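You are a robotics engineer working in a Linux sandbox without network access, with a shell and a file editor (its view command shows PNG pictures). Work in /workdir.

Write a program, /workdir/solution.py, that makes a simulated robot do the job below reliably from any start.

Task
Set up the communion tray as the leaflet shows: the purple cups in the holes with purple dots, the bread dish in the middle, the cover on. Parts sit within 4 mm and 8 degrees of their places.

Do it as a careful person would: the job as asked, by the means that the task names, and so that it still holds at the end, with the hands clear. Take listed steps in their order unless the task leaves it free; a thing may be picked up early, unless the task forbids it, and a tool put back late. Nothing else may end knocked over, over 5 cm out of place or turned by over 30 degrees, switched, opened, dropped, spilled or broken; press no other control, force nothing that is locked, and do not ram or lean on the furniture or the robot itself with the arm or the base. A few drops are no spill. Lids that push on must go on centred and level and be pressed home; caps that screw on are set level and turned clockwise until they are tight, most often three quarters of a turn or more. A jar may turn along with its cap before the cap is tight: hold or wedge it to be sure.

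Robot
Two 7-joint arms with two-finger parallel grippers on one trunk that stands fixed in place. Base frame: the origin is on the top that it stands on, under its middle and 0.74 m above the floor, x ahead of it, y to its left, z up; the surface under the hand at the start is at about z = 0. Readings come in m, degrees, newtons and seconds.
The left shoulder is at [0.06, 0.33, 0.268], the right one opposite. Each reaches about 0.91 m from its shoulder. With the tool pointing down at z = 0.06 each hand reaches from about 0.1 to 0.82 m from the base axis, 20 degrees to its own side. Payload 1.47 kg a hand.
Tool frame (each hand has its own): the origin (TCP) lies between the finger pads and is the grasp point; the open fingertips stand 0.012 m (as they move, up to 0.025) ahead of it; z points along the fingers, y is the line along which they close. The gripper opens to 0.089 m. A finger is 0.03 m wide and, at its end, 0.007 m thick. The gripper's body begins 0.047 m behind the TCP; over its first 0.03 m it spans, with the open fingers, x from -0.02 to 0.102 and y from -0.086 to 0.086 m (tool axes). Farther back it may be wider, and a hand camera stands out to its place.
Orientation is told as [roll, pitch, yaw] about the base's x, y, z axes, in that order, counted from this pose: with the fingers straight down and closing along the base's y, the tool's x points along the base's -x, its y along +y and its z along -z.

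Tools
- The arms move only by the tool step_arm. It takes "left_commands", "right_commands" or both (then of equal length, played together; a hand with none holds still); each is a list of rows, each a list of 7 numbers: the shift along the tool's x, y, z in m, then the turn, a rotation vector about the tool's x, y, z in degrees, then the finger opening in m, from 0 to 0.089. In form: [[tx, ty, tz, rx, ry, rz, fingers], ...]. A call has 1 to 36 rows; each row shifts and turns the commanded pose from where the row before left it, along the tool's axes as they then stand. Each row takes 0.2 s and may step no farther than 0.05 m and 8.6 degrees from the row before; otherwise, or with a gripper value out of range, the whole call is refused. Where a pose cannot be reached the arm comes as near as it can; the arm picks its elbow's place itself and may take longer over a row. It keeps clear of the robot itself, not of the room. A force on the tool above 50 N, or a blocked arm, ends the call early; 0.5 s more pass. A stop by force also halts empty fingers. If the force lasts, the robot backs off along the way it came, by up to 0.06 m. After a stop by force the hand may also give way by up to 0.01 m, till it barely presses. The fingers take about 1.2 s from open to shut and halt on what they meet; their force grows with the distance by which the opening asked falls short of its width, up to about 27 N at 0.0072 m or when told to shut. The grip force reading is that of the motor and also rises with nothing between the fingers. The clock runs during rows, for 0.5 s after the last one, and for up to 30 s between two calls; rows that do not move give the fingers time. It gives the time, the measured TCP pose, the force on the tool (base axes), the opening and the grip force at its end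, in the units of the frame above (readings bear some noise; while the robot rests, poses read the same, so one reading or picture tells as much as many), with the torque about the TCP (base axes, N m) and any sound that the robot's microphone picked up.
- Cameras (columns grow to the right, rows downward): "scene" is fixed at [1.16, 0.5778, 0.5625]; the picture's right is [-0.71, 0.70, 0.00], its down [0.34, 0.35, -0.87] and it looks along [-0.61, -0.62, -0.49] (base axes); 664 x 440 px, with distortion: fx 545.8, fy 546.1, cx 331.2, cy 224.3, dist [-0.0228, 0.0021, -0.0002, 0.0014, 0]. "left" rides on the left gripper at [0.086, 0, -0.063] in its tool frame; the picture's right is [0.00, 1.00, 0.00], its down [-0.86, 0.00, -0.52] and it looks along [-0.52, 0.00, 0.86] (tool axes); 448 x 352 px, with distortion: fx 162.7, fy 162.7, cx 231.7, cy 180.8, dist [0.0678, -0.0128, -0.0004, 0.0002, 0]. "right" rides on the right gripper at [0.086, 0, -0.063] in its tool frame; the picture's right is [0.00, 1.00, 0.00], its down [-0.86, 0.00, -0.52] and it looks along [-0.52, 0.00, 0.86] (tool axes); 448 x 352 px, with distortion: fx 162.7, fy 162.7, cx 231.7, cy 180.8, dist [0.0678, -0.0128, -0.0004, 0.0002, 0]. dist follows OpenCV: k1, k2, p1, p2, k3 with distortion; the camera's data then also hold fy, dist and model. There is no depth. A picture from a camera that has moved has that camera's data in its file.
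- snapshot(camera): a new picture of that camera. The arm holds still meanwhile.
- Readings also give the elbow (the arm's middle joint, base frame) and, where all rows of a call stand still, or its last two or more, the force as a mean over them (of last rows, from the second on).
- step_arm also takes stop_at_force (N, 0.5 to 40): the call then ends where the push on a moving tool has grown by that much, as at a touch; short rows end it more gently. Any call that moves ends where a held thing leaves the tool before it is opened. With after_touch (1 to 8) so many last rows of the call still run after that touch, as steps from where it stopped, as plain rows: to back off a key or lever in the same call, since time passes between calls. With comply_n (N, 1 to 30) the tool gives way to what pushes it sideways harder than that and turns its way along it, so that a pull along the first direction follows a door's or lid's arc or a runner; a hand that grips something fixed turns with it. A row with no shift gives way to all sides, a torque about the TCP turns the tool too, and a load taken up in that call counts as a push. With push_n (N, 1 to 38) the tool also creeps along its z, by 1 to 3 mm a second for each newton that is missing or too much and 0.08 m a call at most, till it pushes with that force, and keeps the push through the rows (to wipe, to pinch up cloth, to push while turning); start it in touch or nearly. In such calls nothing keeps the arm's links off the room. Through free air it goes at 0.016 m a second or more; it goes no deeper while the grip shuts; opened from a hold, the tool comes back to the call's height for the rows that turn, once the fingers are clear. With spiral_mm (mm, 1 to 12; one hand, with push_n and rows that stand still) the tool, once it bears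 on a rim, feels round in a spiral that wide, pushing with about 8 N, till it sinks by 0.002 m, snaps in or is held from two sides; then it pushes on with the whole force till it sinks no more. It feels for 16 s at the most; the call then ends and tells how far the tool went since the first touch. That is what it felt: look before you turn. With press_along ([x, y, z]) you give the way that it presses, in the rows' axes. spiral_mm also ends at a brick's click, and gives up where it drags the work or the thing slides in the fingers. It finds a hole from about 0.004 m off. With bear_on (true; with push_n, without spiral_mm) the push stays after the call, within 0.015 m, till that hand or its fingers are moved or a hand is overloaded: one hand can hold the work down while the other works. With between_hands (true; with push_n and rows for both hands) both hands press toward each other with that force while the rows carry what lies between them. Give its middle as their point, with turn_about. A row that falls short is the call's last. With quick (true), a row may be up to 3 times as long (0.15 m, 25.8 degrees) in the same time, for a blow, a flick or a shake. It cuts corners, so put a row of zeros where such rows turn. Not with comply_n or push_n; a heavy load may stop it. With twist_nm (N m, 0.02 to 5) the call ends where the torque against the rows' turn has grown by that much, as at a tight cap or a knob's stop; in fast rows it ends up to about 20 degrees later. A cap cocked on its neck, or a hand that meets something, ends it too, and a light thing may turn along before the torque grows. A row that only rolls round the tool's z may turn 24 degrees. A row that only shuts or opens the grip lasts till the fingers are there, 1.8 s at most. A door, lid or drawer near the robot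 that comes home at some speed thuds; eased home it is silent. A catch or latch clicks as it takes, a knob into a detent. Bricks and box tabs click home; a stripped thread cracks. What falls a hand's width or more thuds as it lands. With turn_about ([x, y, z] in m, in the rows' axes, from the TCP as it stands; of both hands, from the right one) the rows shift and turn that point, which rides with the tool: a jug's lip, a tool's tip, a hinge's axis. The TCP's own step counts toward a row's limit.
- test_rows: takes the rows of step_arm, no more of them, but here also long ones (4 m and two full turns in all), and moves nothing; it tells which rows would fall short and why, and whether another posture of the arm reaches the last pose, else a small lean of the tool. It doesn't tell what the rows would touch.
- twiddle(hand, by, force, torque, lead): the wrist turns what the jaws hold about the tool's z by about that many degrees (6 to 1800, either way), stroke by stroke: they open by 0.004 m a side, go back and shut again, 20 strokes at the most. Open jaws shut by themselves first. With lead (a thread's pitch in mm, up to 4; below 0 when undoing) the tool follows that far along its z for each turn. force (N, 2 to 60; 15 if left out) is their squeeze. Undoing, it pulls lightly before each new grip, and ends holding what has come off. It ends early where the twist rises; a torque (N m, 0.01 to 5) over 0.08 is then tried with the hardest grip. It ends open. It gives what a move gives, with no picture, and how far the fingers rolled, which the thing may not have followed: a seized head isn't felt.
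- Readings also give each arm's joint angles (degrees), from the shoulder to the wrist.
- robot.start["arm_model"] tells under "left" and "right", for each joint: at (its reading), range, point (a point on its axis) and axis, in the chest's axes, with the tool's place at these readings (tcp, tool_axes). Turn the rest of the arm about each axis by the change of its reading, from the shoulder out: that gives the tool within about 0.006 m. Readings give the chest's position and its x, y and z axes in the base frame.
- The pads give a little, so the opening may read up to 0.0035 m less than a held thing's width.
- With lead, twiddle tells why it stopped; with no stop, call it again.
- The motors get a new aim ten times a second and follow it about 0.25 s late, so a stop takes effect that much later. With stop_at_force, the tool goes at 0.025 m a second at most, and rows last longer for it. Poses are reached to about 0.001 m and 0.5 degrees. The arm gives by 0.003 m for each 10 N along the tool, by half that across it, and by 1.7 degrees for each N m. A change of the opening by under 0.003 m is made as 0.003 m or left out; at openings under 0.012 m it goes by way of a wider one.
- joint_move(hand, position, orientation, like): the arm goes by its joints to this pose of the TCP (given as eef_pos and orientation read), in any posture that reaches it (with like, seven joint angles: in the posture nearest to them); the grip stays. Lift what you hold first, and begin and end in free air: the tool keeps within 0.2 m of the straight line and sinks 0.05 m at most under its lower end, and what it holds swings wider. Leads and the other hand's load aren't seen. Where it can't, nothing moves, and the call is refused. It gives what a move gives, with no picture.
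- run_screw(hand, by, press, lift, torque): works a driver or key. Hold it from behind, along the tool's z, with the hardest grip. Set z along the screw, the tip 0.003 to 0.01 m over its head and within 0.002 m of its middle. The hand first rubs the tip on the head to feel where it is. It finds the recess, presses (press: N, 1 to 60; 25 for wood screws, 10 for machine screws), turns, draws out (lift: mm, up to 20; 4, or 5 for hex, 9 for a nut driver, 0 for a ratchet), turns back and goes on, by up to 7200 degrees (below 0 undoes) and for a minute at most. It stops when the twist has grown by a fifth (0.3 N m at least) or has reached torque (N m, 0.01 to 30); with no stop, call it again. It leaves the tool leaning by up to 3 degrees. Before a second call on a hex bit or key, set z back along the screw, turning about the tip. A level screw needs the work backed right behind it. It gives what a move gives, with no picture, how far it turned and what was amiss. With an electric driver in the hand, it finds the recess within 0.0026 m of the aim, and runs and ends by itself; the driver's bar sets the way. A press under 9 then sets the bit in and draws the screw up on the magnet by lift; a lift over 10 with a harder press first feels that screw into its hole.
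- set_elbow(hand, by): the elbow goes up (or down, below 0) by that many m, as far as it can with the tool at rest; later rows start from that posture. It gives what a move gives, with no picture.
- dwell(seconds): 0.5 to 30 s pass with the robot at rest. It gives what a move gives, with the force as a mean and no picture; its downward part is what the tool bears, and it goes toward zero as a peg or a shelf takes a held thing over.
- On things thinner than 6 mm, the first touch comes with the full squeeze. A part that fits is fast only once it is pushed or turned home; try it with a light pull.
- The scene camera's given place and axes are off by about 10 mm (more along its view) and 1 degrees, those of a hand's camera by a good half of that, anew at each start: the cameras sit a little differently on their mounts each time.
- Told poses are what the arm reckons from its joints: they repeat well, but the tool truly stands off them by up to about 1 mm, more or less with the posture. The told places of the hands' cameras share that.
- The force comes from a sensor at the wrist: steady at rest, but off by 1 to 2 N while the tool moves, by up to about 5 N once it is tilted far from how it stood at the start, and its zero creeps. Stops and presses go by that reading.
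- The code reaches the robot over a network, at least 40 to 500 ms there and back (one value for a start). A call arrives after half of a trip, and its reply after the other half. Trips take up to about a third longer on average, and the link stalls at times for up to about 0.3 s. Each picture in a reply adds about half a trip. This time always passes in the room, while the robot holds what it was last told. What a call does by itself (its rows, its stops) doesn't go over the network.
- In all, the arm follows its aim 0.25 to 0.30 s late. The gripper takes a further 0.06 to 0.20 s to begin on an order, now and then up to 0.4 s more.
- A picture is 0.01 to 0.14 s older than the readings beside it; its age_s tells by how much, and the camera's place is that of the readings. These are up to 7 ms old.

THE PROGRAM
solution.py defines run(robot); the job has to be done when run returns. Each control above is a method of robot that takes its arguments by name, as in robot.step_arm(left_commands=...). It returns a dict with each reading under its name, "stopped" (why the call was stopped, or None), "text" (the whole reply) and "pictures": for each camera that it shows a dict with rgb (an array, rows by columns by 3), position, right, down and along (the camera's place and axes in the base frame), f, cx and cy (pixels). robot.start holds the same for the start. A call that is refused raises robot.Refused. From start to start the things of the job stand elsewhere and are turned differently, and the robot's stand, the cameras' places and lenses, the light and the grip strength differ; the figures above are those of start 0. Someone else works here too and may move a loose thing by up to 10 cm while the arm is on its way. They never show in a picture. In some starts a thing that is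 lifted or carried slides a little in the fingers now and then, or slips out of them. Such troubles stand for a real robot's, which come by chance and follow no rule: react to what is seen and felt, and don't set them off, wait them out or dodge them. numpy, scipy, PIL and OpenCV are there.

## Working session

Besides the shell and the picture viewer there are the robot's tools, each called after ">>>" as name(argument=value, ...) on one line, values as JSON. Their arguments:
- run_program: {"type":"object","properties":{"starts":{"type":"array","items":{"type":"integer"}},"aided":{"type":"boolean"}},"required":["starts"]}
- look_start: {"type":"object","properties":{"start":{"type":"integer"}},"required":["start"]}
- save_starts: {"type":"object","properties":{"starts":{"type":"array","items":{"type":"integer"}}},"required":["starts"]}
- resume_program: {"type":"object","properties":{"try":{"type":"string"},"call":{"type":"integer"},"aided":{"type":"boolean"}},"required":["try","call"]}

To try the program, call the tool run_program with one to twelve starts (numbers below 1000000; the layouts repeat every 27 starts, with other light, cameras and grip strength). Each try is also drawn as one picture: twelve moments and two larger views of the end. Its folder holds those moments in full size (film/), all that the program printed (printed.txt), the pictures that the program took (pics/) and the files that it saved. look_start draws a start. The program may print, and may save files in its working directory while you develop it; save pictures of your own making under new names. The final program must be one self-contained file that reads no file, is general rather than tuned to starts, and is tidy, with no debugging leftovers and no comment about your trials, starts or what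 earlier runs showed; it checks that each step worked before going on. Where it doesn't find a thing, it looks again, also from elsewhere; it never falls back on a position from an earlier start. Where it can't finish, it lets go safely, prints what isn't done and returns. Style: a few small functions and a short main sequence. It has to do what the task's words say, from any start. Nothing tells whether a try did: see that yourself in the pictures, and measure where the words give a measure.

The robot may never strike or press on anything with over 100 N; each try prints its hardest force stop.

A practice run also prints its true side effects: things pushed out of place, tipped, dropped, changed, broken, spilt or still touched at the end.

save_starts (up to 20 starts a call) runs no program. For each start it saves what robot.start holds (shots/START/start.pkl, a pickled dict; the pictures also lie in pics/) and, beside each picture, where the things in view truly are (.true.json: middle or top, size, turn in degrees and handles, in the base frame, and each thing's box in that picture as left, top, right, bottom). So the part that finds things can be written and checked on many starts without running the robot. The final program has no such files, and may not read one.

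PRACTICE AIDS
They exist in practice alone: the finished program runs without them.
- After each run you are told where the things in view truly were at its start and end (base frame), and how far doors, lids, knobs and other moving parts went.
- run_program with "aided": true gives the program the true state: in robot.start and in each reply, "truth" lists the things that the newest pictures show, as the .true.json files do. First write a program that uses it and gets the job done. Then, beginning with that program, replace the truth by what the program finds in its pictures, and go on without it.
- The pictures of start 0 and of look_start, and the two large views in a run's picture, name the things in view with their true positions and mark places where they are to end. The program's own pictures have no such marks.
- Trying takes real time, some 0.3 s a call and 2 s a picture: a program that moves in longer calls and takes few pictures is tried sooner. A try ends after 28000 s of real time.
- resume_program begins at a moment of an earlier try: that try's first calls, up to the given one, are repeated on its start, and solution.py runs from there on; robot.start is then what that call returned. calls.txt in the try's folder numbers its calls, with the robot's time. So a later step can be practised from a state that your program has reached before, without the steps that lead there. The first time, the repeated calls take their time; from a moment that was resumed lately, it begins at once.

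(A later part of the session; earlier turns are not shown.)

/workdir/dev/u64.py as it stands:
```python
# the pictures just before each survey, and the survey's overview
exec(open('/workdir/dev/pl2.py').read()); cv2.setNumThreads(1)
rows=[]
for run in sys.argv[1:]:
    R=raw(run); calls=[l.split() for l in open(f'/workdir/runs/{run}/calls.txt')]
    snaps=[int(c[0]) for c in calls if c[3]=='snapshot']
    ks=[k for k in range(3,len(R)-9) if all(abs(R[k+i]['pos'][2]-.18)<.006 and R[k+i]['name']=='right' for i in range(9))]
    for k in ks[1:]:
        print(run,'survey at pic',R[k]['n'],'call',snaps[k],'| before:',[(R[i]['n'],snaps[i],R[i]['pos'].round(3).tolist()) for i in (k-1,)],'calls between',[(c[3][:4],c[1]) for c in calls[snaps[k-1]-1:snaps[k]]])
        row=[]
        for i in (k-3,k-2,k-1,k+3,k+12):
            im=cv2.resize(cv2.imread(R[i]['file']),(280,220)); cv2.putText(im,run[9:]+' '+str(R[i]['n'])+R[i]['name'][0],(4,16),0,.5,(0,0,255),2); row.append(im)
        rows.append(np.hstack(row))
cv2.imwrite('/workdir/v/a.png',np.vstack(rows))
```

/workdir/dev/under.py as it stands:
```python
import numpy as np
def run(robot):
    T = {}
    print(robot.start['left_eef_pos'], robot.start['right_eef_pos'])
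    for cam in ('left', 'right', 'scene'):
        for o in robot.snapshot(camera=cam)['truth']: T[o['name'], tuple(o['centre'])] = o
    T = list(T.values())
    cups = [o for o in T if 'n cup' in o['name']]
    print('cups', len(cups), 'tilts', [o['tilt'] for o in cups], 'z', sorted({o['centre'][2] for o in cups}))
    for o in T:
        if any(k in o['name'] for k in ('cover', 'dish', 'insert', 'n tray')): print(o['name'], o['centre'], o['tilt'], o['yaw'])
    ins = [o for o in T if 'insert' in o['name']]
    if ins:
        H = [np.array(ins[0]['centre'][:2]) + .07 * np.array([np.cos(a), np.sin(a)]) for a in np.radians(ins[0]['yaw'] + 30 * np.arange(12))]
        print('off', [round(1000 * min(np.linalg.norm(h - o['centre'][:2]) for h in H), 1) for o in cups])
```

>>> run_program(starts=[4024,4025,4026,4027,4028,4029,4030])

```text
start 4024: the program ran to its end; ended at 664 s after 459 calls; force stops 0; side effects: none; picture: runs/088_start4024/film.png
truly, at the start (base frame, m): communion tray middle [0.529, -0.011, 0.014], turned 99.0 degrees; cup insert middle [0.463, -0.298, 0.015], turned 90.0 degrees; communion cup middle [0.665, -0.265, 0.025], turned 90.0 degrees; communion cup middle [0.689, -0.195, 0.025], turned -161.0 degrees; communion cup middle [0.61, -0.33, 0.025], turned 66.0 degrees; communion cup middle [0.529, -0.463, 0.013], turned -9.0 degrees; communion cup middle [0.601, -0.198, 0.025], turned 90.0 degrees; communion cup middle [0.601, -0.265, 0.025], turned 90.0 degrees; communion cup middle [0.666, 0.287, 0.025], turned 89.0 degrees; communion cup middle [0.64, 0.148, 0.025], turned 29.0 degrees; communion cup middle [0.662, 0.353, 0.025], turned -157.0 degrees; communion cup middle [0.669, 0.215, 0.025], turned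 -32.0 degrees; communion cup middle [0.601, 0.222, 0.025], turned 89.0 degrees; communion cup middle [0.602, 0.288, 0.025], turned 89.0 degrees; bread dish middle [0.644, -0.426, 0.022], turned -61.0 degrees; tray cover middle [0.426, 0.34, 0.057], turned 75.0 degrees
truly, at the end (base frame, m): communion tray middle [0.529, -0.011, 0.014], turned 99.0 degrees; tray cover middle [0.529, -0.01, 0.073], turned -90.0 degrees; drain board middle [0.525, -0.298, 0.003], turned 90.0 degrees; drain board middle [0.526, 0.257, 0.003], turned 89.0 degrees
The tray is set up.

start 4025: the program ran to its end; ended at 828 s after 593 calls; force stops 0; side effects: none; picture: runs/088_start4025/film.png
truly, at the start (base frame, m): communion tray middle [0.519, -0.028, 0.014], turned 104.0 degrees; cup insert middle [0.452, -0.306, 0.015], turned 89.0 degrees; communion cup middle [0.654, -0.276, 0.025], turned 89.0 degrees; communion cup middle [0.655, -0.209, 0.025], turned 89.0 degrees; communion cup middle [0.72, -0.341, 0.013], turned 106.0 degrees; communion cup middle [0.509, -0.434, 0.025], turned 135.0 degrees; communion cup middle [0.576, -0.225, 0.025], turned -180.0 degrees; communion cup middle [0.583, -0.352, 0.025], turned -7.0 degrees; communion cup middle [0.62, 0.347, 0.025], turned 93.0 degrees; communion cup middle [0.699, 0.175, 0.019], turned 108.0 degrees; communion cup middle [0.666, 0.269, 0.025], turned -43.0 degrees; communion cup middle [0.579, 0.146, 0.025], turned 87.0 degrees; communion cup middle [0.59, 0.23, 0.025], turned -179.0 degrees; communion cup middle [0.587, 0.279, 0.025], turned 87.0 degrees; bread dish middle [0.646, -0.458, 0.02], turned -144.0 degrees; tray cover middle [0.446, 0.255, 0.058], turned 87.0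 degrees
truly, at the end (base frame, m): communion tray middle [0.519, -0.028, 0.014], turned 104.0 degrees; tray cover middle [0.52, -0.029, 0.073], turned -90.0 degrees; drain board middle [0.514, -0.307, 0.003], turned 89.0 degrees; drain board middle [0.509, 0.251, 0.003], turned 87.0 degrees
Not as planned: the cup is not where it was.
Not as planned: a part has left its place.
The tray is set up.

start 4026: the program ran to its end; ended at 736 s after 459 calls; force stops 0; side effects: none; picture: runs/088_start4026/film.png
truly, at the start (base frame, m): communion tray middle [0.457, -0.077, 0.014], turned 166.0 degrees; cup insert middle [0.463, -0.348, 0.015], turned 90.0 degrees; communion cup middle [0.665, -0.315, 0.025], turned 90.0 degrees; communion cup middle [0.68, -0.429, 0.025], turned 177.0 degrees; communion cup middle [0.649, -0.511, 0.019], turned -91.0 degrees; communion cup middle [0.601, -0.381, 0.025], turned 90.0 degrees; communion cup middle [0.675, -0.249, 0.025], turned 45.0 degrees; communion cup middle [0.608, -0.331, 0.025], turned 143.0 degrees; communion cup middle [0.717, 0.122, 0.013], turned 88.0 degrees; communion cup middle [0.614, 0.293, 0.025], turned 109.0 degrees; communion cup middle [0.673, 0.252, 0.025], turned -155.0 degrees; communion cup middle [0.591, 0.105, 0.025], turned 93.0 degrees; communion cup middle [0.588, 0.172, 0.025], turned 93.0 degrees; communion cup middle [0.584, 0.238, 0.025], turned 93.0 degrees; bread dish middle [0.575, -0.514, 0.016], turned 24.0 degrees; tray cover middle [0.447, 0.198, 0.058], turned 93.0 degrees
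truly, at the end (base frame, m): communion tray middle [0.457, -0.077, 0.014], turned 166.0 degrees; tray cover middle [0.459, -0.079, 0.073], turned 90.0 degrees; drain board middle [0.525, -0.348, 0.003], turned 90.0 degrees; drain board middle [0.51, 0.201, 0.003], turned 93.0 degrees
The tray is set up.

start 4027: the program ran to its end; ended at 755 s after 572 calls; force stops 0; side effects: none; picture: runs/088_start4027/film.png
truly, at the start (base frame, m): communion tray middle [0.513, -0.028, 0.014], turned 81.0 degrees; cup insert middle [0.425, -0.294, 0.015], turned -5.0 degrees; communion cup middle [0.673, -0.432, 0.025], turned -153.0 degrees; communion cup middle [0.68, -0.233, 0.025], turned 123.0 degrees; communion cup middle [0.662, -0.309, 0.025], turned -141.0 degrees; communion cup middle [0.6, -0.366, 0.025], turned 158.0 degrees; communion cup middle [0.681, -0.367, 0.025], turned 14.0 degrees; communion cup middle [0.601, -0.265, 0.025], turned 90.0 degrees; communion cup middle [0.675, 0.235, 0.025], turned 35.0 degrees; communion cup middle [0.659, 0.154, 0.025], turned 165.0 degrees; communion cup middle [0.629, 0.337, 0.025], turned 175.0 degrees; communion cup middle [0.592, 0.145, 0.025], turned 87.0 degrees; communion cup middle [0.596, 0.212, 0.025], turned 87.0 degrees; communion cup middle [0.6, 0.278, 0.025], turned 87.0 degrees; bread dish middle [0.597, -0.445, 0.02], turned 110.0 degrees; tray cover middle [0.46, 0.253, 0.058], turned 87.0 degrees
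truly, at the end (base frame, m): communion tray middle [0.514, -0.028, 0.014], turned 81.0 degrees; tray cover middle [0.514, -0.029, 0.073], turned -90.0 degrees; drain board middle [0.525, -0.298, 0.003], turned 90.0 degrees; drain board middle [0.523, 0.249, 0.003], turned 87.0 degrees
Not as planned: the bread dish is not between the fingers.
Not as planned: the right arm was stopped.
Not as planned: the bread dish is not where it was.
The tray is set up.

start 4028: the program ran to its end; ended at 759 s after 527 calls; force stops 0; side effects: none; picture: runs/088_start4028/film.png
truly, at the start (base frame, m): communion tray middle [0.521, -0.054, 0.014], turned 85.0 degrees; cup insert middle [0.463, -0.348, 0.015], turned 90.0 degrees; communion cup middle [0.649, -0.37, 0.025], turned -1.0 degrees; communion cup middle [0.692, -0.284, 0.025], turned 137.0 degrees; communion cup middle [0.697, -0.489, 0.019], turned -131.0 degrees; communion cup middle [0.601, -0.381, 0.025], turned 90.0 degrees; communion cup middle [0.534, -0.518, 0.013], turned 20.0 degrees; communion cup middle [0.601, -0.315, 0.025], turned 90.0 degrees; communion cup middle [0.671, 0.333, 0.025], turned -43.0 degrees; communion cup middle [0.692, 0.231, 0.025], turned 1.0 degrees; communion cup middle [0.52, 0.329, 0.025], turned 161.0 degrees; communion cup middle [0.622, 0.132, 0.025], turned -100.0 degrees; communion cup middle [0.609, 0.18, 0.025], turned 91.0 degrees; communion cup middle [0.595, 0.229, 0.025], turned -94.0 degrees; bread dish middle [0.63, -0.448, 0.022], turned 90.0 degrees; tray cover middle [0.444, 0.18, 0.058], turned -174.0 degrees
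truly, at the end (base frame, m): communion tray middle [0.521, -0.054, 0.014], turned 85.0 degrees; tray cover middle [0.521, -0.054, 0.073], turned 90.0 degrees; drain board middle [0.525, -0.348, 0.003], turned 90.0 degrees; drain board middle [0.532, 0.211, 0.003], turned 91.0 degrees
Not as planned: the cup is not where it was.
The tray is set up.

start 4029: the program ran to its end; ended at 688 s after 466 calls; force stops 0; side effects: none; picture: runs/088_start4029/film.png
truly, at the start (base frame, m): communion tray middle [0.462, -0.041, 0.014], turned 88.0 degrees; cup insert middle [0.439, -0.269, 0.015], turned -92.0 degrees; communion cup middle [0.484, -0.464, 0.019], turned -12.0 degrees; communion cup middle [0.66, -0.196, 0.025], turned 89.0 degrees; communion cup middle [0.676, -0.279, 0.025], turned -156.0 degrees; communion cup middle [0.594, -0.328, 0.025], turned 89.0 degrees; communion cup middle [0.596, -0.195, 0.025], turned 89.0 degrees; communion cup middle [0.595, -0.262, 0.025], turned 89.0 degrees; communion cup middle [0.665, 0.283, 0.025], turned -96.0 degrees; communion cup middle [0.669, 0.161, 0.025], turned 40.0 degrees; communion cup middle [0.655, 0.211, 0.025], turned 93.0 degrees; communion cup middle [0.654, 0.361, 0.025], turned -2.0 degrees; communion cup middle [0.591, 0.208, 0.025], turned 93.0 degrees; communion cup middle [0.588, 0.26, 0.025], turned 6.0 degrees; bread dish middle [0.644, -0.441, 0.02], turned 12.0 degrees; tray cover middle [0.451, 0.233, 0.058], turned 93.0 degrees
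truly, at the end (base frame, m): communion tray middle [0.462, -0.041, 0.014], turned 88.0 degrees; tray cover middle [0.463, -0.042, 0.073], turned 90.0 degrees; drain board middle [0.519, -0.294, 0.003], turned 89.0 degrees; drain board middle [0.514, 0.237, 0.003], turned 93.0 degrees
Not as planned: the insert is not between the fingers.
The tray is set up.

start 4030: the program ran to its end; ended at 813 s after 615 calls; force stops 0; side effects: none; picture: runs/088_start4030/film.png
truly, at the start (base frame, m): communion tray middle [0.539, -0.039, 0.014], turned 3.0 degrees; cup insert middle [0.45, -0.371, 0.015], turned 160.0 degrees; communion cup middle [0.665, -0.265, 0.025], turned 90.0 degrees; communion cup middle [0.665, -0.198, 0.025], turned 90.0 degrees; communion cup middle [0.682, -0.469, 0.019], turned -106.0 degrees; communion cup middle [0.601, -0.331, 0.025], turned 90.0 degrees; communion cup middle [0.58, -0.192, 0.025], turned -95.0 degrees; communion cup middle [0.601, -0.265, 0.025], turned 90.0 degrees; communion cup middle [0.559, 0.146, 0.025], turned 98.0 degrees; communion cup middle [0.668, 0.268, 0.025], turned 51.0 degrees; communion cup middle [0.596, 0.355, 0.025], turned 175.0 degrees; communion cup middle [0.61, 0.141, 0.025], turned 88.0 degrees; communion cup middle [0.612, 0.208, 0.025], turned 88.0 degrees; communion cup middle [0.615, 0.274, 0.025], turned 88.0 degrees; bread dish middle [0.663, -0.397, 0.022], turned -104.0 degrees; tray cover middle [0.446, 0.307, 0.058], turned 88.0 degrees
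truly, at the end (base frame, m): communion tray middle [0.539, -0.039, 0.014], turned 3.0 degrees; tray cover middle [0.54, -0.041, 0.073], turned -90.0 degrees; drain board middle [0.525, -0.298, 0.003], turned 90.0 degrees; drain board middle [0.538, 0.244, 0.003], turned 88.0 degrees
Not as planned: the cup is not where it was.
Not as planned: the bread dish is not between the fingers.
Not as planned: the bread dish is not between the fingers.
The tray is set up.
```

```bash
cd /workdir/dev; python3 u64.py 088_start4027 088_start4025 087_start4019 | cut -c1-420; grep -v -e 'step_arm$' -e 'snapshot$' -e 'joint_move$' ../runs/08[78]*/calls.txt | head
```

```text
088_start4027 survey at pic 432 call 391 | before: [(422, 382, [0.597, -0.454, 0.07])] calls between [('snap', '462.5'), ('step', '463.4'), ('step', '465.6'), ('step', '467.8'), ('step', '469.1'), ('step', '469.9'), ('step', '470.9'), ('step', '472.1'), ('step', '475.3'), ('snap', '475.4')]
088_start4027 survey at pic 505 call 461 | before: [(502, 458, [0.441, -0.288, 0.16])] calls between [('snap', '576.0'), ('step', '577.6'), ('step', '580.0'), ('snap', '580.1')]
088_start4025 survey at pic 423 call 379 | before: [(420, 376, [0.441, -0.303, 0.16])] calls between [('snap', '488.5'), ('step', '489.6'), ('step', '491.6'), ('snap', '491.7')]
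088_start4025 survey at pic 556 call 506 | before: [(552, 502, [0.506, -0.012, 0.161])] calls between [('snap', '679.4'), ('step', '681.2'), ('step', '684.2'), ('step', '686.7'), ('snap', '686.8')]
087_start4019 survey at pic 399 call 358 | before: [(394, 354, [0.394, 0.013, 0.151])] calls between [('snap', '439.8'), ('step', '440.8'), ('step', '443.8'), ('step', '447.2'), ('snap', '447.2')]
```

View /workdir/v/a.png

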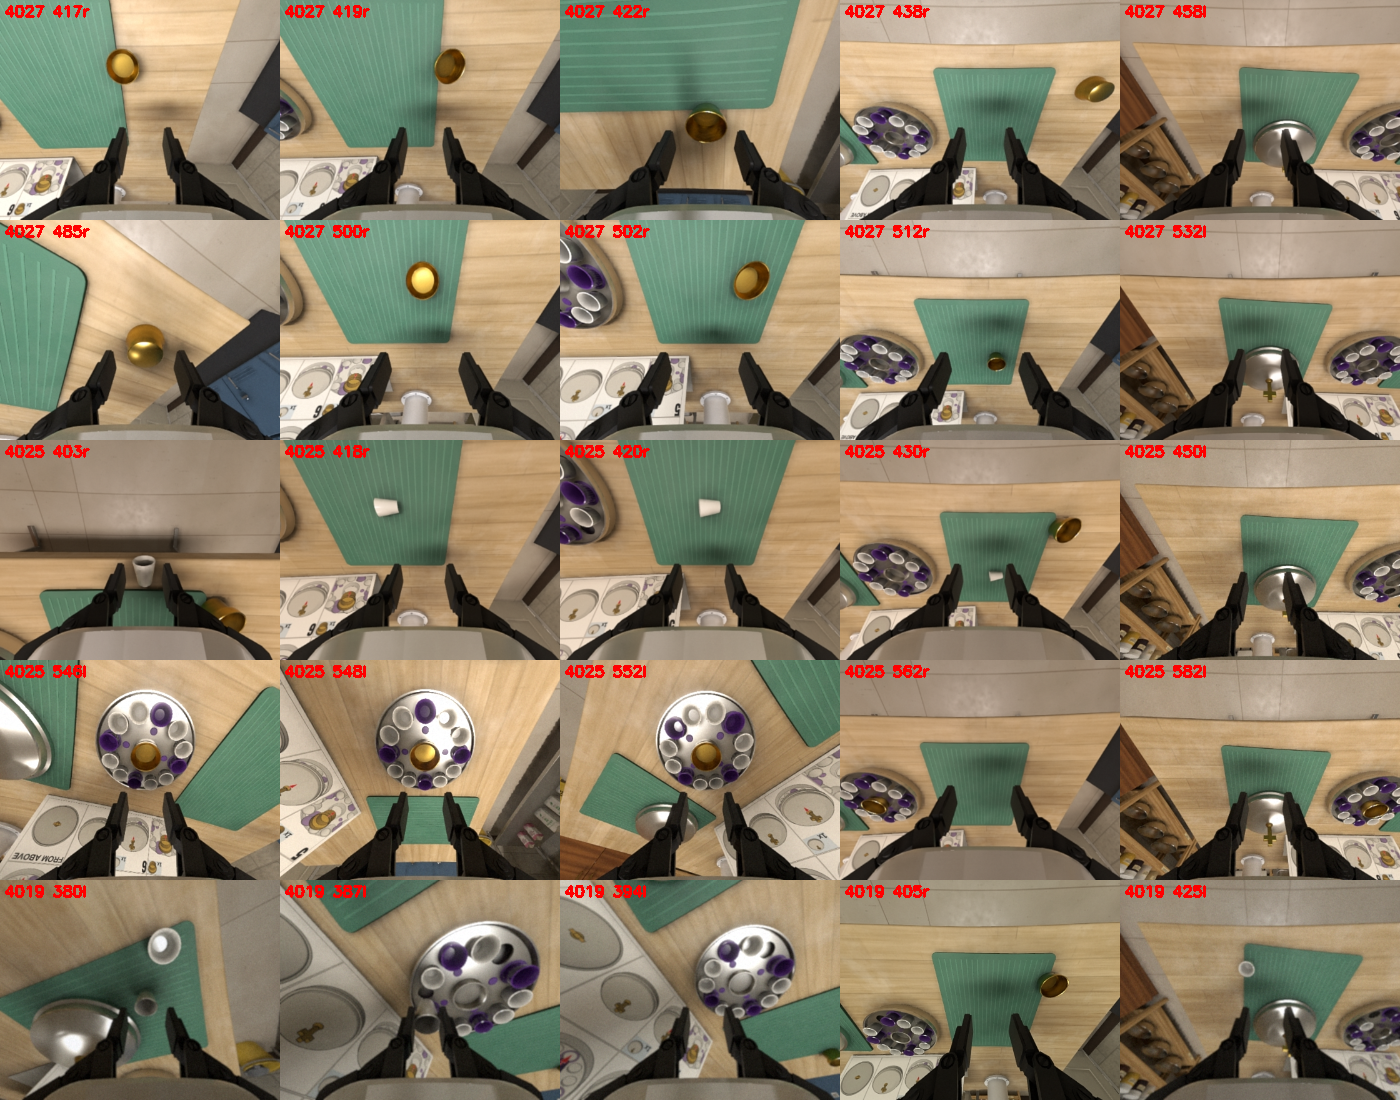

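View /workdir/runs/088_start4027/film.png

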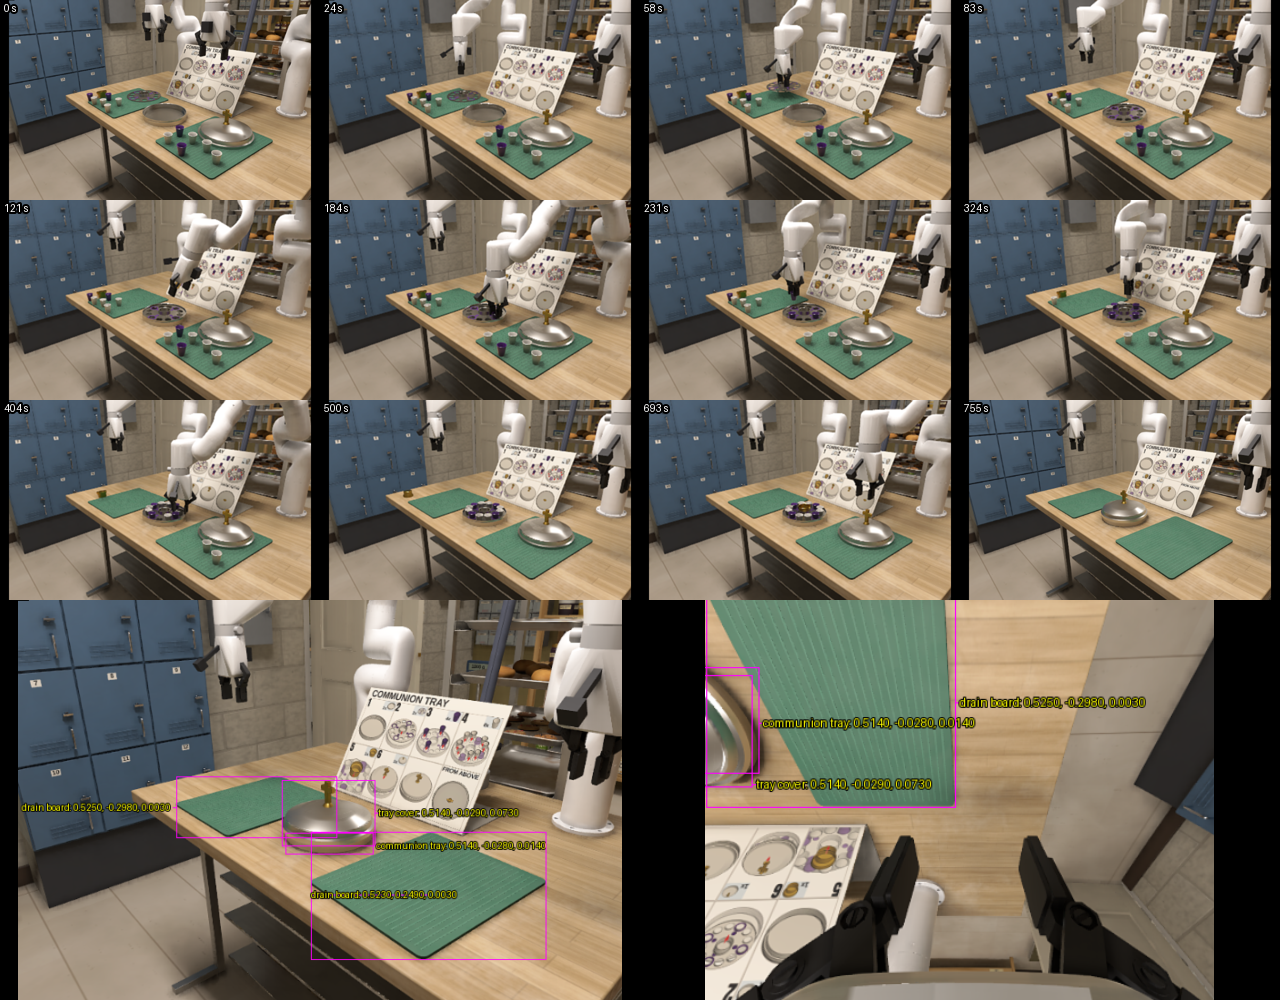

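```bash
cd /workdir; for r in runs/087_* runs/088_*; do echo $r $(tail -1 $r/calls.txt | cut -c1-100); done; sed -n 382,391p runs/088_start4027/calls.txt; cat > solution.py <<'E'
def run(robot):
    s = robot.start
    print({k: s[k] for k in s if k.startswith('right_') and 'joint' not in k}, s.get('stopped'))
    print(s.get('text'))
E
```

```text
runs/087_start4017 450 609.7 s step_arm
runs/087_start4018 563 889.4 s step_arm
runs/087_start4019 488 635.9 s step_arm
runs/087_start4020 497 881.9 s step_arm
runs/087_start4021 520 734.4 s step_arm
runs/087_start4022 461 629.7 s step_arm
runs/087_start4023 516 684.5 s step_arm
runs/088_start4024 459 664.1 s step_arm
runs/088_start4025 593 828.3 s step_arm
runs/088_start4026 459 735.5 s step_arm
runs/088_start4027 572 754.7 s step_arm
runs/088_start4028 527 759.3 s step_arm
runs/088_start4029 466 687.5 s step_arm
runs/088_start4030 615 812.5 s step_arm
382 462.5 s snapshot
383 463.4 s step_arm
384 465.6 s step_arm
385 467.8 s step_arm
386 469.1 s step_arm
387 469.9 s step_arm
388 470.9 s step_arm
389 472.1 s step_arm
390 475.3 s step_arm
391 475.4 s snapshot
```

>>> resume_program(try="088_start4027", call=387, aided=true)

```text
start 4027: the program ran to its end; ended at 470 s after 0 calls; force stops 0; side effects: none; picture: runs/089_start4027/film.png
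truly, at the start (base frame, m): communion tray middle [0.513, -0.028, 0.014], turned 81.0 degrees; cup insert middle [0.425, -0.294, 0.015], turned -5.0 degrees; communion cup middle [0.673, -0.432, 0.025], turned -153.0 degrees; communion cup middle [0.68, -0.233, 0.025], turned 123.0 degrees; communion cup middle [0.662, -0.309, 0.025], turned -141.0 degrees; communion cup middle [0.6, -0.366, 0.025], turned 158.0 degrees; communion cup middle [0.681, -0.367, 0.025], turned 14.0 degrees; communion cup middle [0.601, -0.265, 0.025], turned 90.0 degrees; communion cup middle [0.675, 0.235, 0.025], turned 35.0 degrees; communion cup middle [0.659, 0.154, 0.025], turned 165.0 degrees; communion cup middle [0.629, 0.337, 0.025], turned 175.0 degrees; communion cup middle [0.592, 0.145, 0.025], turned 87.0 degrees; communion cup middle [0.596, 0.212, 0.025], turned 87.0 degrees; communion cup middle [0.6, 0.278, 0.025], turned 87.0 degrees; bread dish middle [0.597, -0.445, 0.02], turned 110.0 degrees; tray cover middle [0.46, 0.253, 0.058], turned 87.0 degrees
truly, at the end (base frame, m): communion tray middle [0.514, -0.028, 0.014], turned 81.0 degrees; cup insert middle [0.514, -0.027, 0.027], turned 0.0 degrees; communion cup middle [0.443, -0.027, 0.023], turned -153.0 degrees; communion cup middle [0.548, -0.089, 0.023], turned 126.0 degrees; communion cup middle [0.453, -0.063, 0.023], turned -136.0 degrees; communion cup middle [0.514, -0.098, 0.023], turned 157.0 degrees; communion cup middle [0.575, -0.063, 0.023], turned 16.0 degrees; communion cup middle [0.478, -0.088, 0.023], turned 90.0 degrees; communion cup middle [0.584, -0.027, 0.023], turned 23.0 degrees; communion cup middle [0.549, 0.034, 0.023], turned 166.0 degrees; communion cup middle [0.574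, 0.009, 0.023], turned 175.0 degrees; communion cup middle [0.514, 0.043, 0.023], turned 84.0 degrees; communion cup middle [0.479, 0.033, 0.023], turned 103.0 degrees; communion cup middle [0.452, 0.009, 0.023], turned 107.0 degrees; bread dish middle [0.644, -0.523, 0.016], turned -36.0 degrees; tray cover middle [0.46, 0.253, 0.058], turned 87.0 degrees
{'right_eef_pos': [0.5961, -0.4479, 0.128], 'right_orientation': [-2.2, 9.3, -92.8], 'right_ft_force': [0.3, 0.0, -0.2], 'right_torque': [0.02, 0.03, 0.0], 'right_finger_gap': 0.0468, 'right_finger_force': 0.0, 'right_elbow': [0.225, -0.3609, 0.514]} stopped in row 1 (right hand): the held thing left the tool; the commanded pose is now the measured one
clock: 469.9
left_eef_pos: [0.4712, 0.46, 0.2607]
left_orientation: [0.1, 0.0, 179.8]
left_ft_force: [-0.3, 0.6, -0.2]
left_torque: [-0.11, -0.04, 0.01]
left_finger_gap: 0.0432
left_finger_force: 0.0
left_joint angles: [-2.2, -8.7, -14.5, 120.6, -2.3, 67.8, -15.9]
left_elbow: [0.0648, 0.3429, 0.5651]
right_eef_pos: [0.5961, -0.4479, 0.128]
right_orientation: [-2.2, 9.3, -92.8]
right_ft_force: [0.3, 0.0, -0.2]
right_torque: [0.02, 0.03, 0.0]
right_finger_gap: 0.0468
right_finger_force: 0.0
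right_joint angles: [-7.9, 24.3, -8.8, 101.5, 14.2, 59.6, -111.2]
right_elbow: [0.225, -0.3609, 0.514]
right joints allow a turn about the tool's z of: [310.0, -70.0]
chest position: [0.0001, -0.0001, 0.2679]
chest axes: [[1.0, 0.0, 0.0], [0.0, 1.0, 0.0], [0.0, 0.0, 1.0]]
stopped in row 1 (right hand): the held thing left the tool; the commanded pose is now the measured one
```

```bash
cd /workdir; cp /tmp/final_v5.py solution.py
```

```text
(no output)
```

```bash
cd /workdir; cp dev/under.py solution.py
```

```text
(no output)
```

>>> resume_program(try="088_start4030", call=614, aided=true)

```text
start 4030: the program ran to its end; ended at 809 s after 3 calls; force stops 0; side effects: none; picture: runs/090_start4030/film.png
truly, at the start (base frame, m): communion tray middle [0.539, -0.039, 0.014], turned 3.0 degrees; cup insert middle [0.45, -0.371, 0.015], turned 160.0 degrees; communion cup middle [0.665, -0.265, 0.025], turned 90.0 degrees; communion cup middle [0.665, -0.198, 0.025], turned 90.0 degrees; communion cup middle [0.682, -0.469, 0.019], turned -106.0 degrees; communion cup middle [0.601, -0.331, 0.025], turned 90.0 degrees; communion cup middle [0.58, -0.192, 0.025], turned -95.0 degrees; communion cup middle [0.601, -0.265, 0.025], turned 90.0 degrees; communion cup middle [0.559, 0.146, 0.025], turned 98.0 degrees; communion cup middle [0.668, 0.268, 0.025], turned 51.0 degrees; communion cup middle [0.596, 0.355, 0.025], turned 175.0 degrees; communion cup middle [0.61, 0.141, 0.025], turned 88.0 degrees; communion cup middle [0.612, 0.208, 0.025], turned 88.0 degrees; communion cup middle [0.615, 0.274, 0.025], turned 88.0 degrees; bread dish middle [0.663, -0.397, 0.022], turned -104.0 degrees; tray cover middle [0.446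, 0.307, 0.058], turned 88.0 degrees
truly, at the end (base frame, m): communion tray middle [0.539, -0.039, 0.014], turned 3.0 degrees; tray cover middle [0.54, -0.041, 0.073], turned -90.0 degrees; leaflet middle [0.219, -0.016, 0.133], turned 89.0 degrees; drain board middle [0.538, 0.244, 0.003], turned 88.0 degrees; drain board middle [0.525, -0.298, 0.003], turned 90.0 degrees
[0.5044, -0.0009, 0.1746] [0.4712, -0.4596, 0.2604]
cups 12 tilts [0, 0, 0, 0, 0, 0, 0, 0, 0, 0, 0, 0] z [0.023]
communion tray [0.539, -0.039, 0.014] 0 3.0
cup insert [0.541, -0.039, 0.027] 0 -179.0
bread dish [0.54, -0.039, 0.037] 0 -101.0
tray cover [0.54, -0.041, 0.073] 0 -90.0
off [np.float64(1.2), np.float64(1.5), np.float64(1.0), np.float64(0.2), np.float64(1.1), np.float64(1.0), np.float64(0.2), np.float64(1.0), np.float64(1.6), np.float64(1.6), np.float64(0.2), np.float64(0.9)]
```

>>> resume_program(try="088_start4029", call=465, aided=true)

```text
start 4029: the program ran to its end; ended at 685 s after 3 calls; force stops 0; side effects: none; picture: runs/091_start4029/film.png
truly, at the start (base frame, m): communion tray middle [0.462, -0.041, 0.014], turned 88.0 degrees; cup insert middle [0.439, -0.269, 0.015], turned -92.0 degrees; communion cup middle [0.484, -0.464, 0.019], turned -12.0 degrees; communion cup middle [0.66, -0.196, 0.025], turned 89.0 degrees; communion cup middle [0.676, -0.279, 0.025], turned -156.0 degrees; communion cup middle [0.594, -0.328, 0.025], turned 89.0 degrees; communion cup middle [0.596, -0.195, 0.025], turned 89.0 degrees; communion cup middle [0.595, -0.262, 0.025], turned 89.0 degrees; communion cup middle [0.665, 0.283, 0.025], turned -96.0 degrees; communion cup middle [0.669, 0.161, 0.025], turned 40.0 degrees; communion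 cup middle [0.655, 0.211, 0.025], turned 93.0 degrees; communion cup middle [0.654, 0.361, 0.025], turned -2.0 degrees; communion cup middle [0.591, 0.208, 0.025], turned 93.0 degrees; communion cup middle [0.588, 0.26, 0.025], turned 6.0 degrees; bread dish middle [0.644, -0.441, 0.02], turned 12.0 degrees; tray cover middle [0.451, 0.233, 0.058], turned 93.0 degrees
truly, at the end (base frame, m): communion tray middle [0.462, -0.041, 0.014], turned 88.0 degrees; tray cover middle [0.463, -0.042, 0.073], turned 90.0 degrees; leaflet middle [0.212, 0.005, 0.133], turned 86.0 degrees; drain board middle [0.514, 0.237, 0.003], turned 93.0 degrees; drain board middle [0.519, -0.294, 0.003], turned 89.0 degrees
[0.4277, -0.0023, 0.1735] [0.4706, -0.4601, 0.26]
cups 12 tilts [0, 0, 0, 0, 0, 0, 0, 0, 0, 0, 0, 0] z [0.023]
communion tray [0.462, -0.041, 0.014] 0 88.0
cup insert [0.463, -0.041, 0.027] 0 -90.0
bread dish [0.462, -0.042, 0.037] 0 15.0
tray cover [0.463, -0.042, 0.073] 0 90.0
off [np.float64(1.0), np.float64(1.2), np.float64(1.7), np.float64(1.4), np.float64(1.2), np.float64(0.6), np.float64(1.0), np.float64(0.4), np.float64(1.6), np.float64(1.0), np.float64(0.6), np.float64(1.1)]
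```

>>> resume_program(try="088_start4028", call=526, aided=true)

```text
start 4028: the program ran to its end; ended at 755 s after 3 calls; force stops 0; side effects: none; picture: runs/092_start4028/film.png
truly, at the start (base frame, m): communion tray middle [0.521, -0.054, 0.014], turned 85.0 degrees; cup insert middle [0.463, -0.348, 0.015], turned 90.0 degrees; communion cup middle [0.649, -0.37, 0.025], turned -1.0 degrees; communion cup middle [0.692, -0.284, 0.025], turned 137.0 degrees; communion cup middle [0.697, -0.489, 0.019], turned -131.0 degrees; communion cup middle [0.601, -0.381, 0.025], turned 90.0 degrees; communion cup middle [0.534, -0.518, 0.013], turned 20.0 degrees; communion cup middle [0.601, -0.315, 0.025], turned 90.0 degrees; communion cup middle [0.671, 0.333, 0.025], turned -43.0 degrees; communion cup middle [0.692, 0.231, 0.025], turned 1.0 degrees; communion cup middle [0.52, 0.329, 0.025], turned 161.0 degrees; communion cup middle [0.622, 0.132, 0.025], turned -100.0 degrees; communion cup middle [0.609, 0.18, 0.025], turned 91.0 degrees; communion cup middle [0.595, 0.229, 0.025], turned -94.0 degrees; bread dish middle [0.63, -0.448, 0.022], turned 90.0 degrees; tray cover middle [0.444, 0.18, 0.058], turned -174.0 degrees
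truly, at the end (base frame, m): communion tray middle [0.521, -0.054, 0.014], turned 85.0 degrees; tray cover middle [0.521, -0.054, 0.073], turned 90.0 degrees; leaflet middle [0.218, -0.081, 0.133], turned 91.0 degrees; drain board middle [0.525, -0.348, 0.003], turned 90.0 degrees; drain board middle [0.532, 0.211, 0.003], turned 91.0 degrees
[0.4863, -0.0128, 0.1751] [0.4708, -0.4594, 0.2618]
cups 12 tilts [0, 0, 0, 0, 0, 0, 0, 0, 0, 0, 0, 0] z [0.023]
communion tray [0.521, -0.054, 0.014] 0 85.0
cup insert [0.521, -0.054, 0.027] 0 90.0
bread dish [0.522, -0.054, 0.037] 0 92.0
tray cover [0.521, -0.054, 0.073] 0 90.0
off [np.float64(1.0), np.float64(0.6), np.float64(1.2), np.float64(1.0), np.float64(0.4), np.float64(1.1), np.float64(0.0), np.float64(0.6), np.float64(0.6), np.float64(1.0), np.float64(2.0), np.float64(1.1)]
```

>>> resume_program(try="088_start4027", call=571, aided=true)

```text
start 4027: the program ran to its end; ended at 748 s after 3 calls; force stops 0; side effects: none; picture: runs/093_start4027/film.png
truly, at the start (base frame, m): communion tray middle [0.513, -0.028, 0.014], turned 81.0 degrees; cup insert middle [0.425, -0.294, 0.015], turned -5.0 degrees; communion cup middle [0.673, -0.432, 0.025], turned -153.0 degrees; communion cup middle [0.68, -0.233, 0.025], turned 123.0 degrees; communion cup middle [0.662, -0.309, 0.025], turned -141.0 degrees; communion cup middle [0.6, -0.366, 0.025], turned 158.0 degrees; communion cup middle [0.681, -0.367, 0.025], turned 14.0 degrees; communion cup middle [0.601, -0.265, 0.025], turned 90.0 degrees; communion cup middle [0.675, 0.235, 0.025], turned 35.0 degrees; communion cup middle [0.659, 0.154, 0.025], turned 165.0 degrees; communion cup middle [0.629, 0.337, 0.025], turned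 175.0 degrees; communion cup middle [0.592, 0.145, 0.025], turned 87.0 degrees; communion cup middle [0.596, 0.212, 0.025], turned 87.0 degrees; communion cup middle [0.6, 0.278, 0.025], turned 87.0 degrees; bread dish middle [0.597, -0.445, 0.02], turned 110.0 degrees; tray cover middle [0.46, 0.253, 0.058], turned 87.0 degrees
truly, at the end (base frame, m): communion tray middle [0.514, -0.028, 0.014], turned 81.0 degrees; tray cover middle [0.515, -0.028, 0.073], turned -90.0 degrees; leaflet middle [0.215, -0.03, 0.133], turned 90.0 degrees; drain board middle [0.523, 0.249, 0.003], turned 87.0 degrees; drain board middle [0.525, -0.298, 0.003], turned 90.0 degrees
[0.479, 0.0119, 0.1804] [0.4704, -0.4605, 0.2592]
cups 12 tilts [0, 0, 0, 0, 0, 0, 0, 0, 0, 0, 0, 0] z [0.023]
communion tray [0.514, -0.028, 0.014] 0 81.0
cup insert [0.514, -0.027, 0.027] 0 0.0
bread dish [0.513, -0.028, 0.037] 0 33.0
tray cover [0.515, -0.028, 0.073] 0 -90.0
off [np.float64(1.0), np.float64(1.7), np.float64(1.1), np.float64(1.0), np.float64(1.1), np.float64(1.1), np.float64(0.0), np.float64(0.4), np.float64(1.2), np.float64(0.0), np.float64(0.6), np.float64(1.4)]
```

>>> resume_program(try="088_start4026", call=458, aided=true)

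```text
start 4026: the program ran to its end; ended at 732 s after 3 calls; force stops 0; side effects: none; picture: runs/094_start4026/film.png
truly, at the start (base frame, m): communion tray middle [0.457, -0.077, 0.014], turned 166.0 degrees; cup insert middle [0.463, -0.348, 0.015], turned 90.0 degrees; communion cup middle [0.665, -0.315, 0.025], turned 90.0 degrees; communion cup middle [0.68, -0.429, 0.025], turned 177.0 degrees; communion cup middle [0.649, -0.511, 0.019], turned -91.0 degrees; communion cup middle [0.601, -0.381, 0.025], turned 90.0 degrees; communion cup middle [0.675, -0.249, 0.025], turned 45.0 degrees; communion cup middle [0.608, -0.331, 0.025], turned 143.0 degrees; communion cup middle [0.717, 0.122, 0.013], turned 88.0 degrees; communion cup middle [0.614, 0.293, 0.025], turned 109.0 degrees; communion cup middle [0.673, 0.252, 0.025], turned -155.0 degrees; communion cup middle [0.591, 0.105, 0.025], turned 93.0 degrees; communion cup middle [0.588, 0.172, 0.025], turned 93.0 degrees; communion cup middle [0.584, 0.238, 0.025], turned 93.0 degrees; bread dish middle [0.575, -0.514, 0.016], turned 24.0 degrees; tray cover middle [0.447, 0.198, 0.058], turned 93.0 degrees
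truly, at the end (base frame, m): communion tray middle [0.457, -0.077, 0.014], turned 166.0 degrees; tray cover middle [0.459, -0.079, 0.073], turned 90.0 degrees; leaflet middle [0.22, -0.093, 0.133], turned 91.0 degrees; drain board middle [0.525, -0.348, 0.003], turned 90.0 degrees; drain board middle [0.51, 0.201, 0.003], turned 93.0 degrees
[0.4234, -0.0379, 0.1751] [0.4696, -0.4603, 0.2595]
cups 12 tilts [0, 0, 0, 0, 0, 0, 0, 0, 0, 0, 0, 0] z [0.023]
communion tray [0.457, -0.077, 0.014] 0 166.0
cup insert [0.459, -0.076, 0.027] 0 91.0
bread dish [0.459, -0.076, 0.037] 0 26.0
tray cover [0.459, -0.079, 0.073] 0 90.0
off [np.float64(1.2), np.float64(2.3), np.float64(1.5), np.float64(1.0), np.float64(2.1), np.float64(2.3), np.float64(2.4), np.float64(1.3), np.float64(1.0), np.float64(0.8), np.float64(1.0), np.float64(1.4)]
```

>>> resume_program(try="088_start4025", call=592, aided=true)

```text
start 4025: the program ran to its end; ended at 825 s after 3 calls; force stops 0; side effects: none; picture: runs/095_start4025/film.png
truly, at the start (base frame, m): communion tray middle [0.519, -0.028, 0.014], turned 104.0 degrees; cup insert middle [0.452, -0.306, 0.015], turned 89.0 degrees; communion cup middle [0.654, -0.276, 0.025], turned 89.0 degrees; communion cup middle [0.655, -0.209, 0.025], turned 89.0 degrees; communion cup middle [0.72, -0.341, 0.013], turned 106.0 degrees; communion cup middle [0.509, -0.434, 0.025], turned 135.0 degrees; communion cup middle [0.576, -0.225, 0.025], turned -180.0 degrees; communion cup middle [0.583, -0.352, 0.025], turned -7.0 degrees; communion cup middle [0.62, 0.347, 0.025], turned 93.0 degrees; communion cup middle [0.699, 0.175, 0.019], turned 108.0 degrees; communion cup middle [0.666, 0.269, 0.025], turned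 -43.0 degrees; communion cup middle [0.579, 0.146, 0.025], turned 87.0 degrees; communion cup middle [0.59, 0.23, 0.025], turned -179.0 degrees; communion cup middle [0.587, 0.279, 0.025], turned 87.0 degrees; bread dish middle [0.646, -0.458, 0.02], turned -144.0 degrees; tray cover middle [0.446, 0.255, 0.058], turned 87.0 degrees
truly, at the end (base frame, m): communion tray middle [0.519, -0.028, 0.014], turned 104.0 degrees; tray cover middle [0.52, -0.029, 0.073], turned -90.0 degrees; leaflet middle [0.214, -0.033, 0.133], turned 92.0 degrees; drain board middle [0.509, 0.251, 0.003], turned 87.0 degrees; drain board middle [0.514, -0.307, 0.003], turned 89.0 degrees
[0.484, 0.0117, 0.1739] [0.4713, -0.4595, 0.2603]
cups 12 tilts [0, 0, 0, 0, 0, 0, 0, 0, 0, 0, 0, 0] z [0.023]
communion tray [0.519, -0.028, 0.014] 0 104.0
cup insert [0.519, -0.029, 0.027] 0 90.0
bread dish [0.519, -0.029, 0.037] 0 -141.0
tray cover [0.52, -0.029, 0.073] 0 -90.0
off [np.float64(1.0), np.float64(1.1), np.float64(1.7), np.float64(1.4), np.float64(1.1), np.float64(1.2), np.float64(1.0), np.float64(0.4), np.float64(1.1), np.float64(1.0), np.float64(1.4), np.float64(1.2)]
```

>>> resume_program(try="088_start4024", call=458, aided=true)

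```text
start 4024: the program ran to its end; ended at 661 s after 3 calls; force stops 0; side effects: none; picture: runs/096_start4024/film.png
truly, at the start (base frame, m): communion tray middle [0.529, -0.011, 0.014], turned 99.0 degrees; cup insert middle [0.463, -0.298, 0.015], turned 90.0 degrees; communion cup middle [0.665, -0.265, 0.025], turned 90.0 degrees; communion cup middle [0.689, -0.195, 0.025], turned -161.0 degrees; communion cup middle [0.61, -0.33, 0.025], turned 66.0 degrees; communion cup middle [0.529, -0.463, 0.013], turned -9.0 degrees; communion cup middle [0.601, -0.198, 0.025], turned 90.0 degrees; communion cup middle [0.601, -0.265, 0.025], turned 90.0 degrees; communion cup middle [0.666, 0.287, 0.025], turned 89.0 degrees; communion cup middle [0.64, 0.148, 0.025], turned 29.0 degrees; communion cup middle [0.662, 0.353, 0.025], turned -157.0 degrees; communion cup middle [0.669, 0.215, 0.025], turned -32.0 degrees; communion cup middle [0.601, 0.222, 0.025], turned 89.0 degrees; communion cup middle [0.602, 0.288, 0.025], turned 89.0 degrees; bread dish middle [0.644, -0.426, 0.022], turned -61.0 degrees; tray cover middle [0.426, 0.34, 0.057], turned 75.0 degrees
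truly, at the end (base frame, m): communion tray middle [0.529, -0.011, 0.014], turned 99.0 degrees; tray cover middle [0.529, -0.01, 0.073], turned -90.0 degrees; drain board middle [0.526, 0.257, 0.003], turned 89.0 degrees; leaflet middle [0.215, -0.029, 0.133], turned 87.0 degrees; drain board middle [0.525, -0.298, 0.003], turned 90.0 degrees
[0.4925, 0.0284, 0.1735] [0.4726, -0.4585, 0.2622]
cups 12 tilts [0, 0, 0, 0, 0, 0, 0, 0, 0, 0, 0, 0] z [0.023]
communion tray [0.529, -0.011, 0.014] 0 99.0
cup insert [0.53, -0.01, 0.027] 0 89.0
bread dish [0.53, -0.009, 0.037] 0 -58.0
tray cover [0.529, -0.01, 0.073] 0 -90.0
off [np.float64(1.0), np.float64(1.2), np.float64(2.3), np.float64(1.6), np.float64(0.9), np.float64(2.1), np.float64(1.6), np.float64(2.3), np.float64(0.1), np.float64(2.4), np.float64(1.6), np.float64(2.4)]
```

>>> resume_program(try="087_start4023", call=515, aided=true)

```text
start 4023: the program ran to its end; ended at 681 s after 3 calls; force stops 0; side effects: none; picture: runs/097_start4023/film.png
truly, at the start (base frame, m): communion tray middle [0.52, -0.025, 0.014], turned 172.0 degrees; cup insert middle [0.442, -0.394, 0.015], turned -49.0 degrees; communion cup middle [0.668, -0.259, 0.025], turned 90.0 degrees; communion cup middle [0.668, -0.192, 0.025], turned 90.0 degrees; communion cup middle [0.677, -0.345, 0.025], turned 89.0 degrees; communion cup middle [0.604, -0.325, 0.025], turned 90.0 degrees; communion cup middle [0.604, -0.192, 0.025], turned 90.0 degrees; communion cup middle [0.604, -0.259, 0.025], turned 90.0 degrees; communion cup middle [0.654, 0.314, 0.025], turned -92.0 degrees; communion cup middle [0.665, 0.138, 0.025], turned 90.0 degrees; communion cup middle [0.731, 0.224, 0.012], turned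 84.0 degrees; communion cup middle [0.601, 0.138, 0.025], turned 90.0 degrees; communion cup middle [0.601, 0.205, 0.025], turned 90.0 degrees; communion cup middle [0.601, 0.271, 0.025], turned 90.0 degrees; bread dish middle [0.669, -0.439, 0.02], turned -75.0 degrees; tray cover middle [0.462, 0.238, 0.058], turned 90.0 degrees
truly, at the end (base frame, m): communion tray middle [0.52, -0.025, 0.014], turned 172.0 degrees; tray cover middle [0.52, -0.025, 0.073], turned 90.0 degrees; leaflet middle [0.226, 0.035, 0.133], turned 90.0 degrees; drain board middle [0.525, 0.238, 0.003], turned 90.0 degrees; drain board middle [0.528, -0.292, 0.003], turned 90.0 degrees
[0.484, 0.0135, 0.1748] [0.4712, -0.4597, 0.26]
cups 12 tilts [0, 0, 0, 0, 0, 0, 0, 0, 0, 0, 0, 0] z [0.023]
communion tray [0.52, -0.025, 0.014] 0 172.0
cup insert [0.521, -0.024, 0.027] 0 -90.0
bread dish [0.521, -0.024, 0.037] 0 -74.0
tray cover [0.52, -0.025, 0.073] 0 90.0
off [np.float64(0.0), np.float64(1.1), np.float64(0.4), np.float64(1.0), np.float64(0.4), np.float64(1.1), np.float64(1.0), np.float64(0.6), np.float64(1.1), np.float64(1.0), np.float64(0.4), np.float64(1.6)]
```

>>> resume_program(try="087_start4022", call=460, aided=true)

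```text
start 4022: the program ran to its end; ended at 626 s after 3 calls; force stops 0; side effects: none; picture: runs/098_start4022/film.png
truly, at the start (base frame, m): communion tray middle [0.446, -0.035, 0.014], turned 3.0 degrees; cup insert middle [0.43, -0.399, 0.015], turned -93.0 degrees; communion cup middle [0.653, -0.26, 0.025], turned 92.0 degrees; communion cup middle [0.651, -0.193, 0.025], turned 92.0 degrees; communion cup middle [0.704, -0.32, 0.013], turned 123.0 degrees; communion cup middle [0.564, -0.281, 0.025], turned 3.0 degrees; communion cup middle [0.587, -0.195, 0.025], turned 92.0 degrees; communion cup middle [0.451, -0.249, 0.025], turned 87.0 degrees; communion cup middle [0.664, 0.351, 0.025], turned -90.0 degrees; communion cup middle [0.603, 0.376, 0.025], turned -73.0 degrees; communion cup middle [0.676, 0.163, 0.025], turned 83.0 degrees; communion cup middle [0.589, 0.15, 0.025], turned 93.0 degrees; communion cup middle [0.585, 0.217, 0.025], turned 93.0 degrees; communion cup middle [0.584, 0.319, 0.025], turned 139.0 degrees; bread dish middle [0.678, -0.439, 0.02], turned -82.0 degrees; tray cover middle [0.405, 0.328, 0.057], turned -105.0 degrees
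truly, at the end (base frame, m): communion tray middle [0.446, -0.035, 0.014], turned 3.0 degrees; tray cover middle [0.446, -0.036, 0.073], turned 90.0 degrees; leaflet middle [0.216, -0.03, 0.133], turned 90.0 degrees; drain board middle [0.514, -0.297, 0.003], turned 92.0 degrees; drain board middle [0.508, 0.246, 0.003], turned 93.0 degrees; mint box middle [0.448, -0.015, -0.166], turned 90.0 degrees; label feeder middle [0.404, 0.14, -0.158], turned 90.0 degrees; fudge box middle [0.448, -0.105, -0.166], turned 90.0 degrees; goods board middle [0.4, -0.06, -0.191], turned 90.0 degrees
[0.4115, 0.0048, 0.1734] [0.4698, -0.4596, 0.2607]
cups 12 tilts [0, 0, 0, 0, 0, 0, 0, 0, 0, 0, 0, 0] z [0.023]
communion tray [0.446, -0.035, 0.014] 0 3.0
cup insert [0.446, -0.034, 0.027] 0 -90.0
bread dish [0.447, -0.033, 0.037] 0 -79.0
tray cover [0.446, -0.036, 0.073] 0 90.0
off [np.float64(1.0), np.float64(1.9), np.float64(0.4), np.float64(1.0), np.float64(1.1), np.float64(1.2), np.float64(1.0), np.float64(1.1), np.float64(0.6), np.float64(1.4), np.float64(0.4), np.float64(0.6)]
```

>>> resume_program(try="087_start4021", call=519, aided=true)

```text
start 4021: the program ran to its end; ended at 731 s after 3 calls; force stops 0; side effects: none; picture: runs/099_start4021/film.png
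truly, at the start (base frame, m): communion tray middle [0.513, -0.019, 0.014], turned 84.0 degrees; cup insert middle [0.422, -0.355, 0.015], turned -87.0 degrees; communion cup middle [0.716, -0.402, 0.013], turned -78.0 degrees; communion cup middle [0.658, -0.199, 0.025], turned 89.0 degrees; communion cup middle [0.708, -0.361, 0.013], turned -114.0 degrees; communion cup middle [0.591, -0.331, 0.025], turned 89.0 degrees; communion cup middle [0.594, -0.198, 0.025], turned 89.0 degrees; communion cup middle [0.585, -0.248, 0.025], turned 77.0 degrees; communion cup middle [0.576, 0.151, 0.025], turned 112.0 degrees; communion cup middle [0.644, 0.165, 0.025], turned 179.0 degrees; communion cup middle [0.659, 0.22, 0.025], turned 172.0 degrees; communion cup middle [0.599, 0.368, 0.025], turned -27.0 degrees; communion cup middle [0.577, 0.207, 0.025], turned 90.0 degrees; communion cup middle [0.577, 0.273, 0.025], turned 90.0 degrees; bread dish middle [0.593, -0.446, 0.02], turned 42.0 degrees; tray cover middle [0.438, 0.241, 0.058], turned 90.0 degrees
truly, at the end (base frame, m): communion tray middle [0.513, -0.019, 0.014], turned 84.0 degrees; tray cover middle [0.513, -0.02, 0.073], turned 90.0 degrees; leaflet middle [0.21, -0.017, 0.133], turned 88.0 degrees; drain board middle [0.501, 0.241, 0.003], turned 90.0 degrees; drain board middle [0.516, -0.296, 0.003], turned 89.0 degrees
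[0.4765, 0.021, 0.1724] [0.4711, -0.4604, 0.2601]
cups 12 tilts [0, 0, 0, 0, 0, 0, 0, 0, 0, 0, 0, 0] z [0.023]
communion tray [0.513, -0.019, 0.014] 0 84.0
cup insert [0.513, -0.019, 0.027] 0 -90.0
bread dish [0.514, -0.019, 0.037] 0 45.0
tray cover [0.513, -0.02, 0.073] 0 90.0
off [np.float64(1.0), np.float64(1.4), np.float64(0.4), np.float64(1.4), np.float64(1.4), np.float64(0.4), np.float64(0.0), np.float64(0.4), np.float64(0.6), np.float64(1.0), np.float64(0.4), np.float64(2.0)]
```

```bash
cd /workdir; cp /tmp/final_v5.py solution.py
```

```text
(no output)
```

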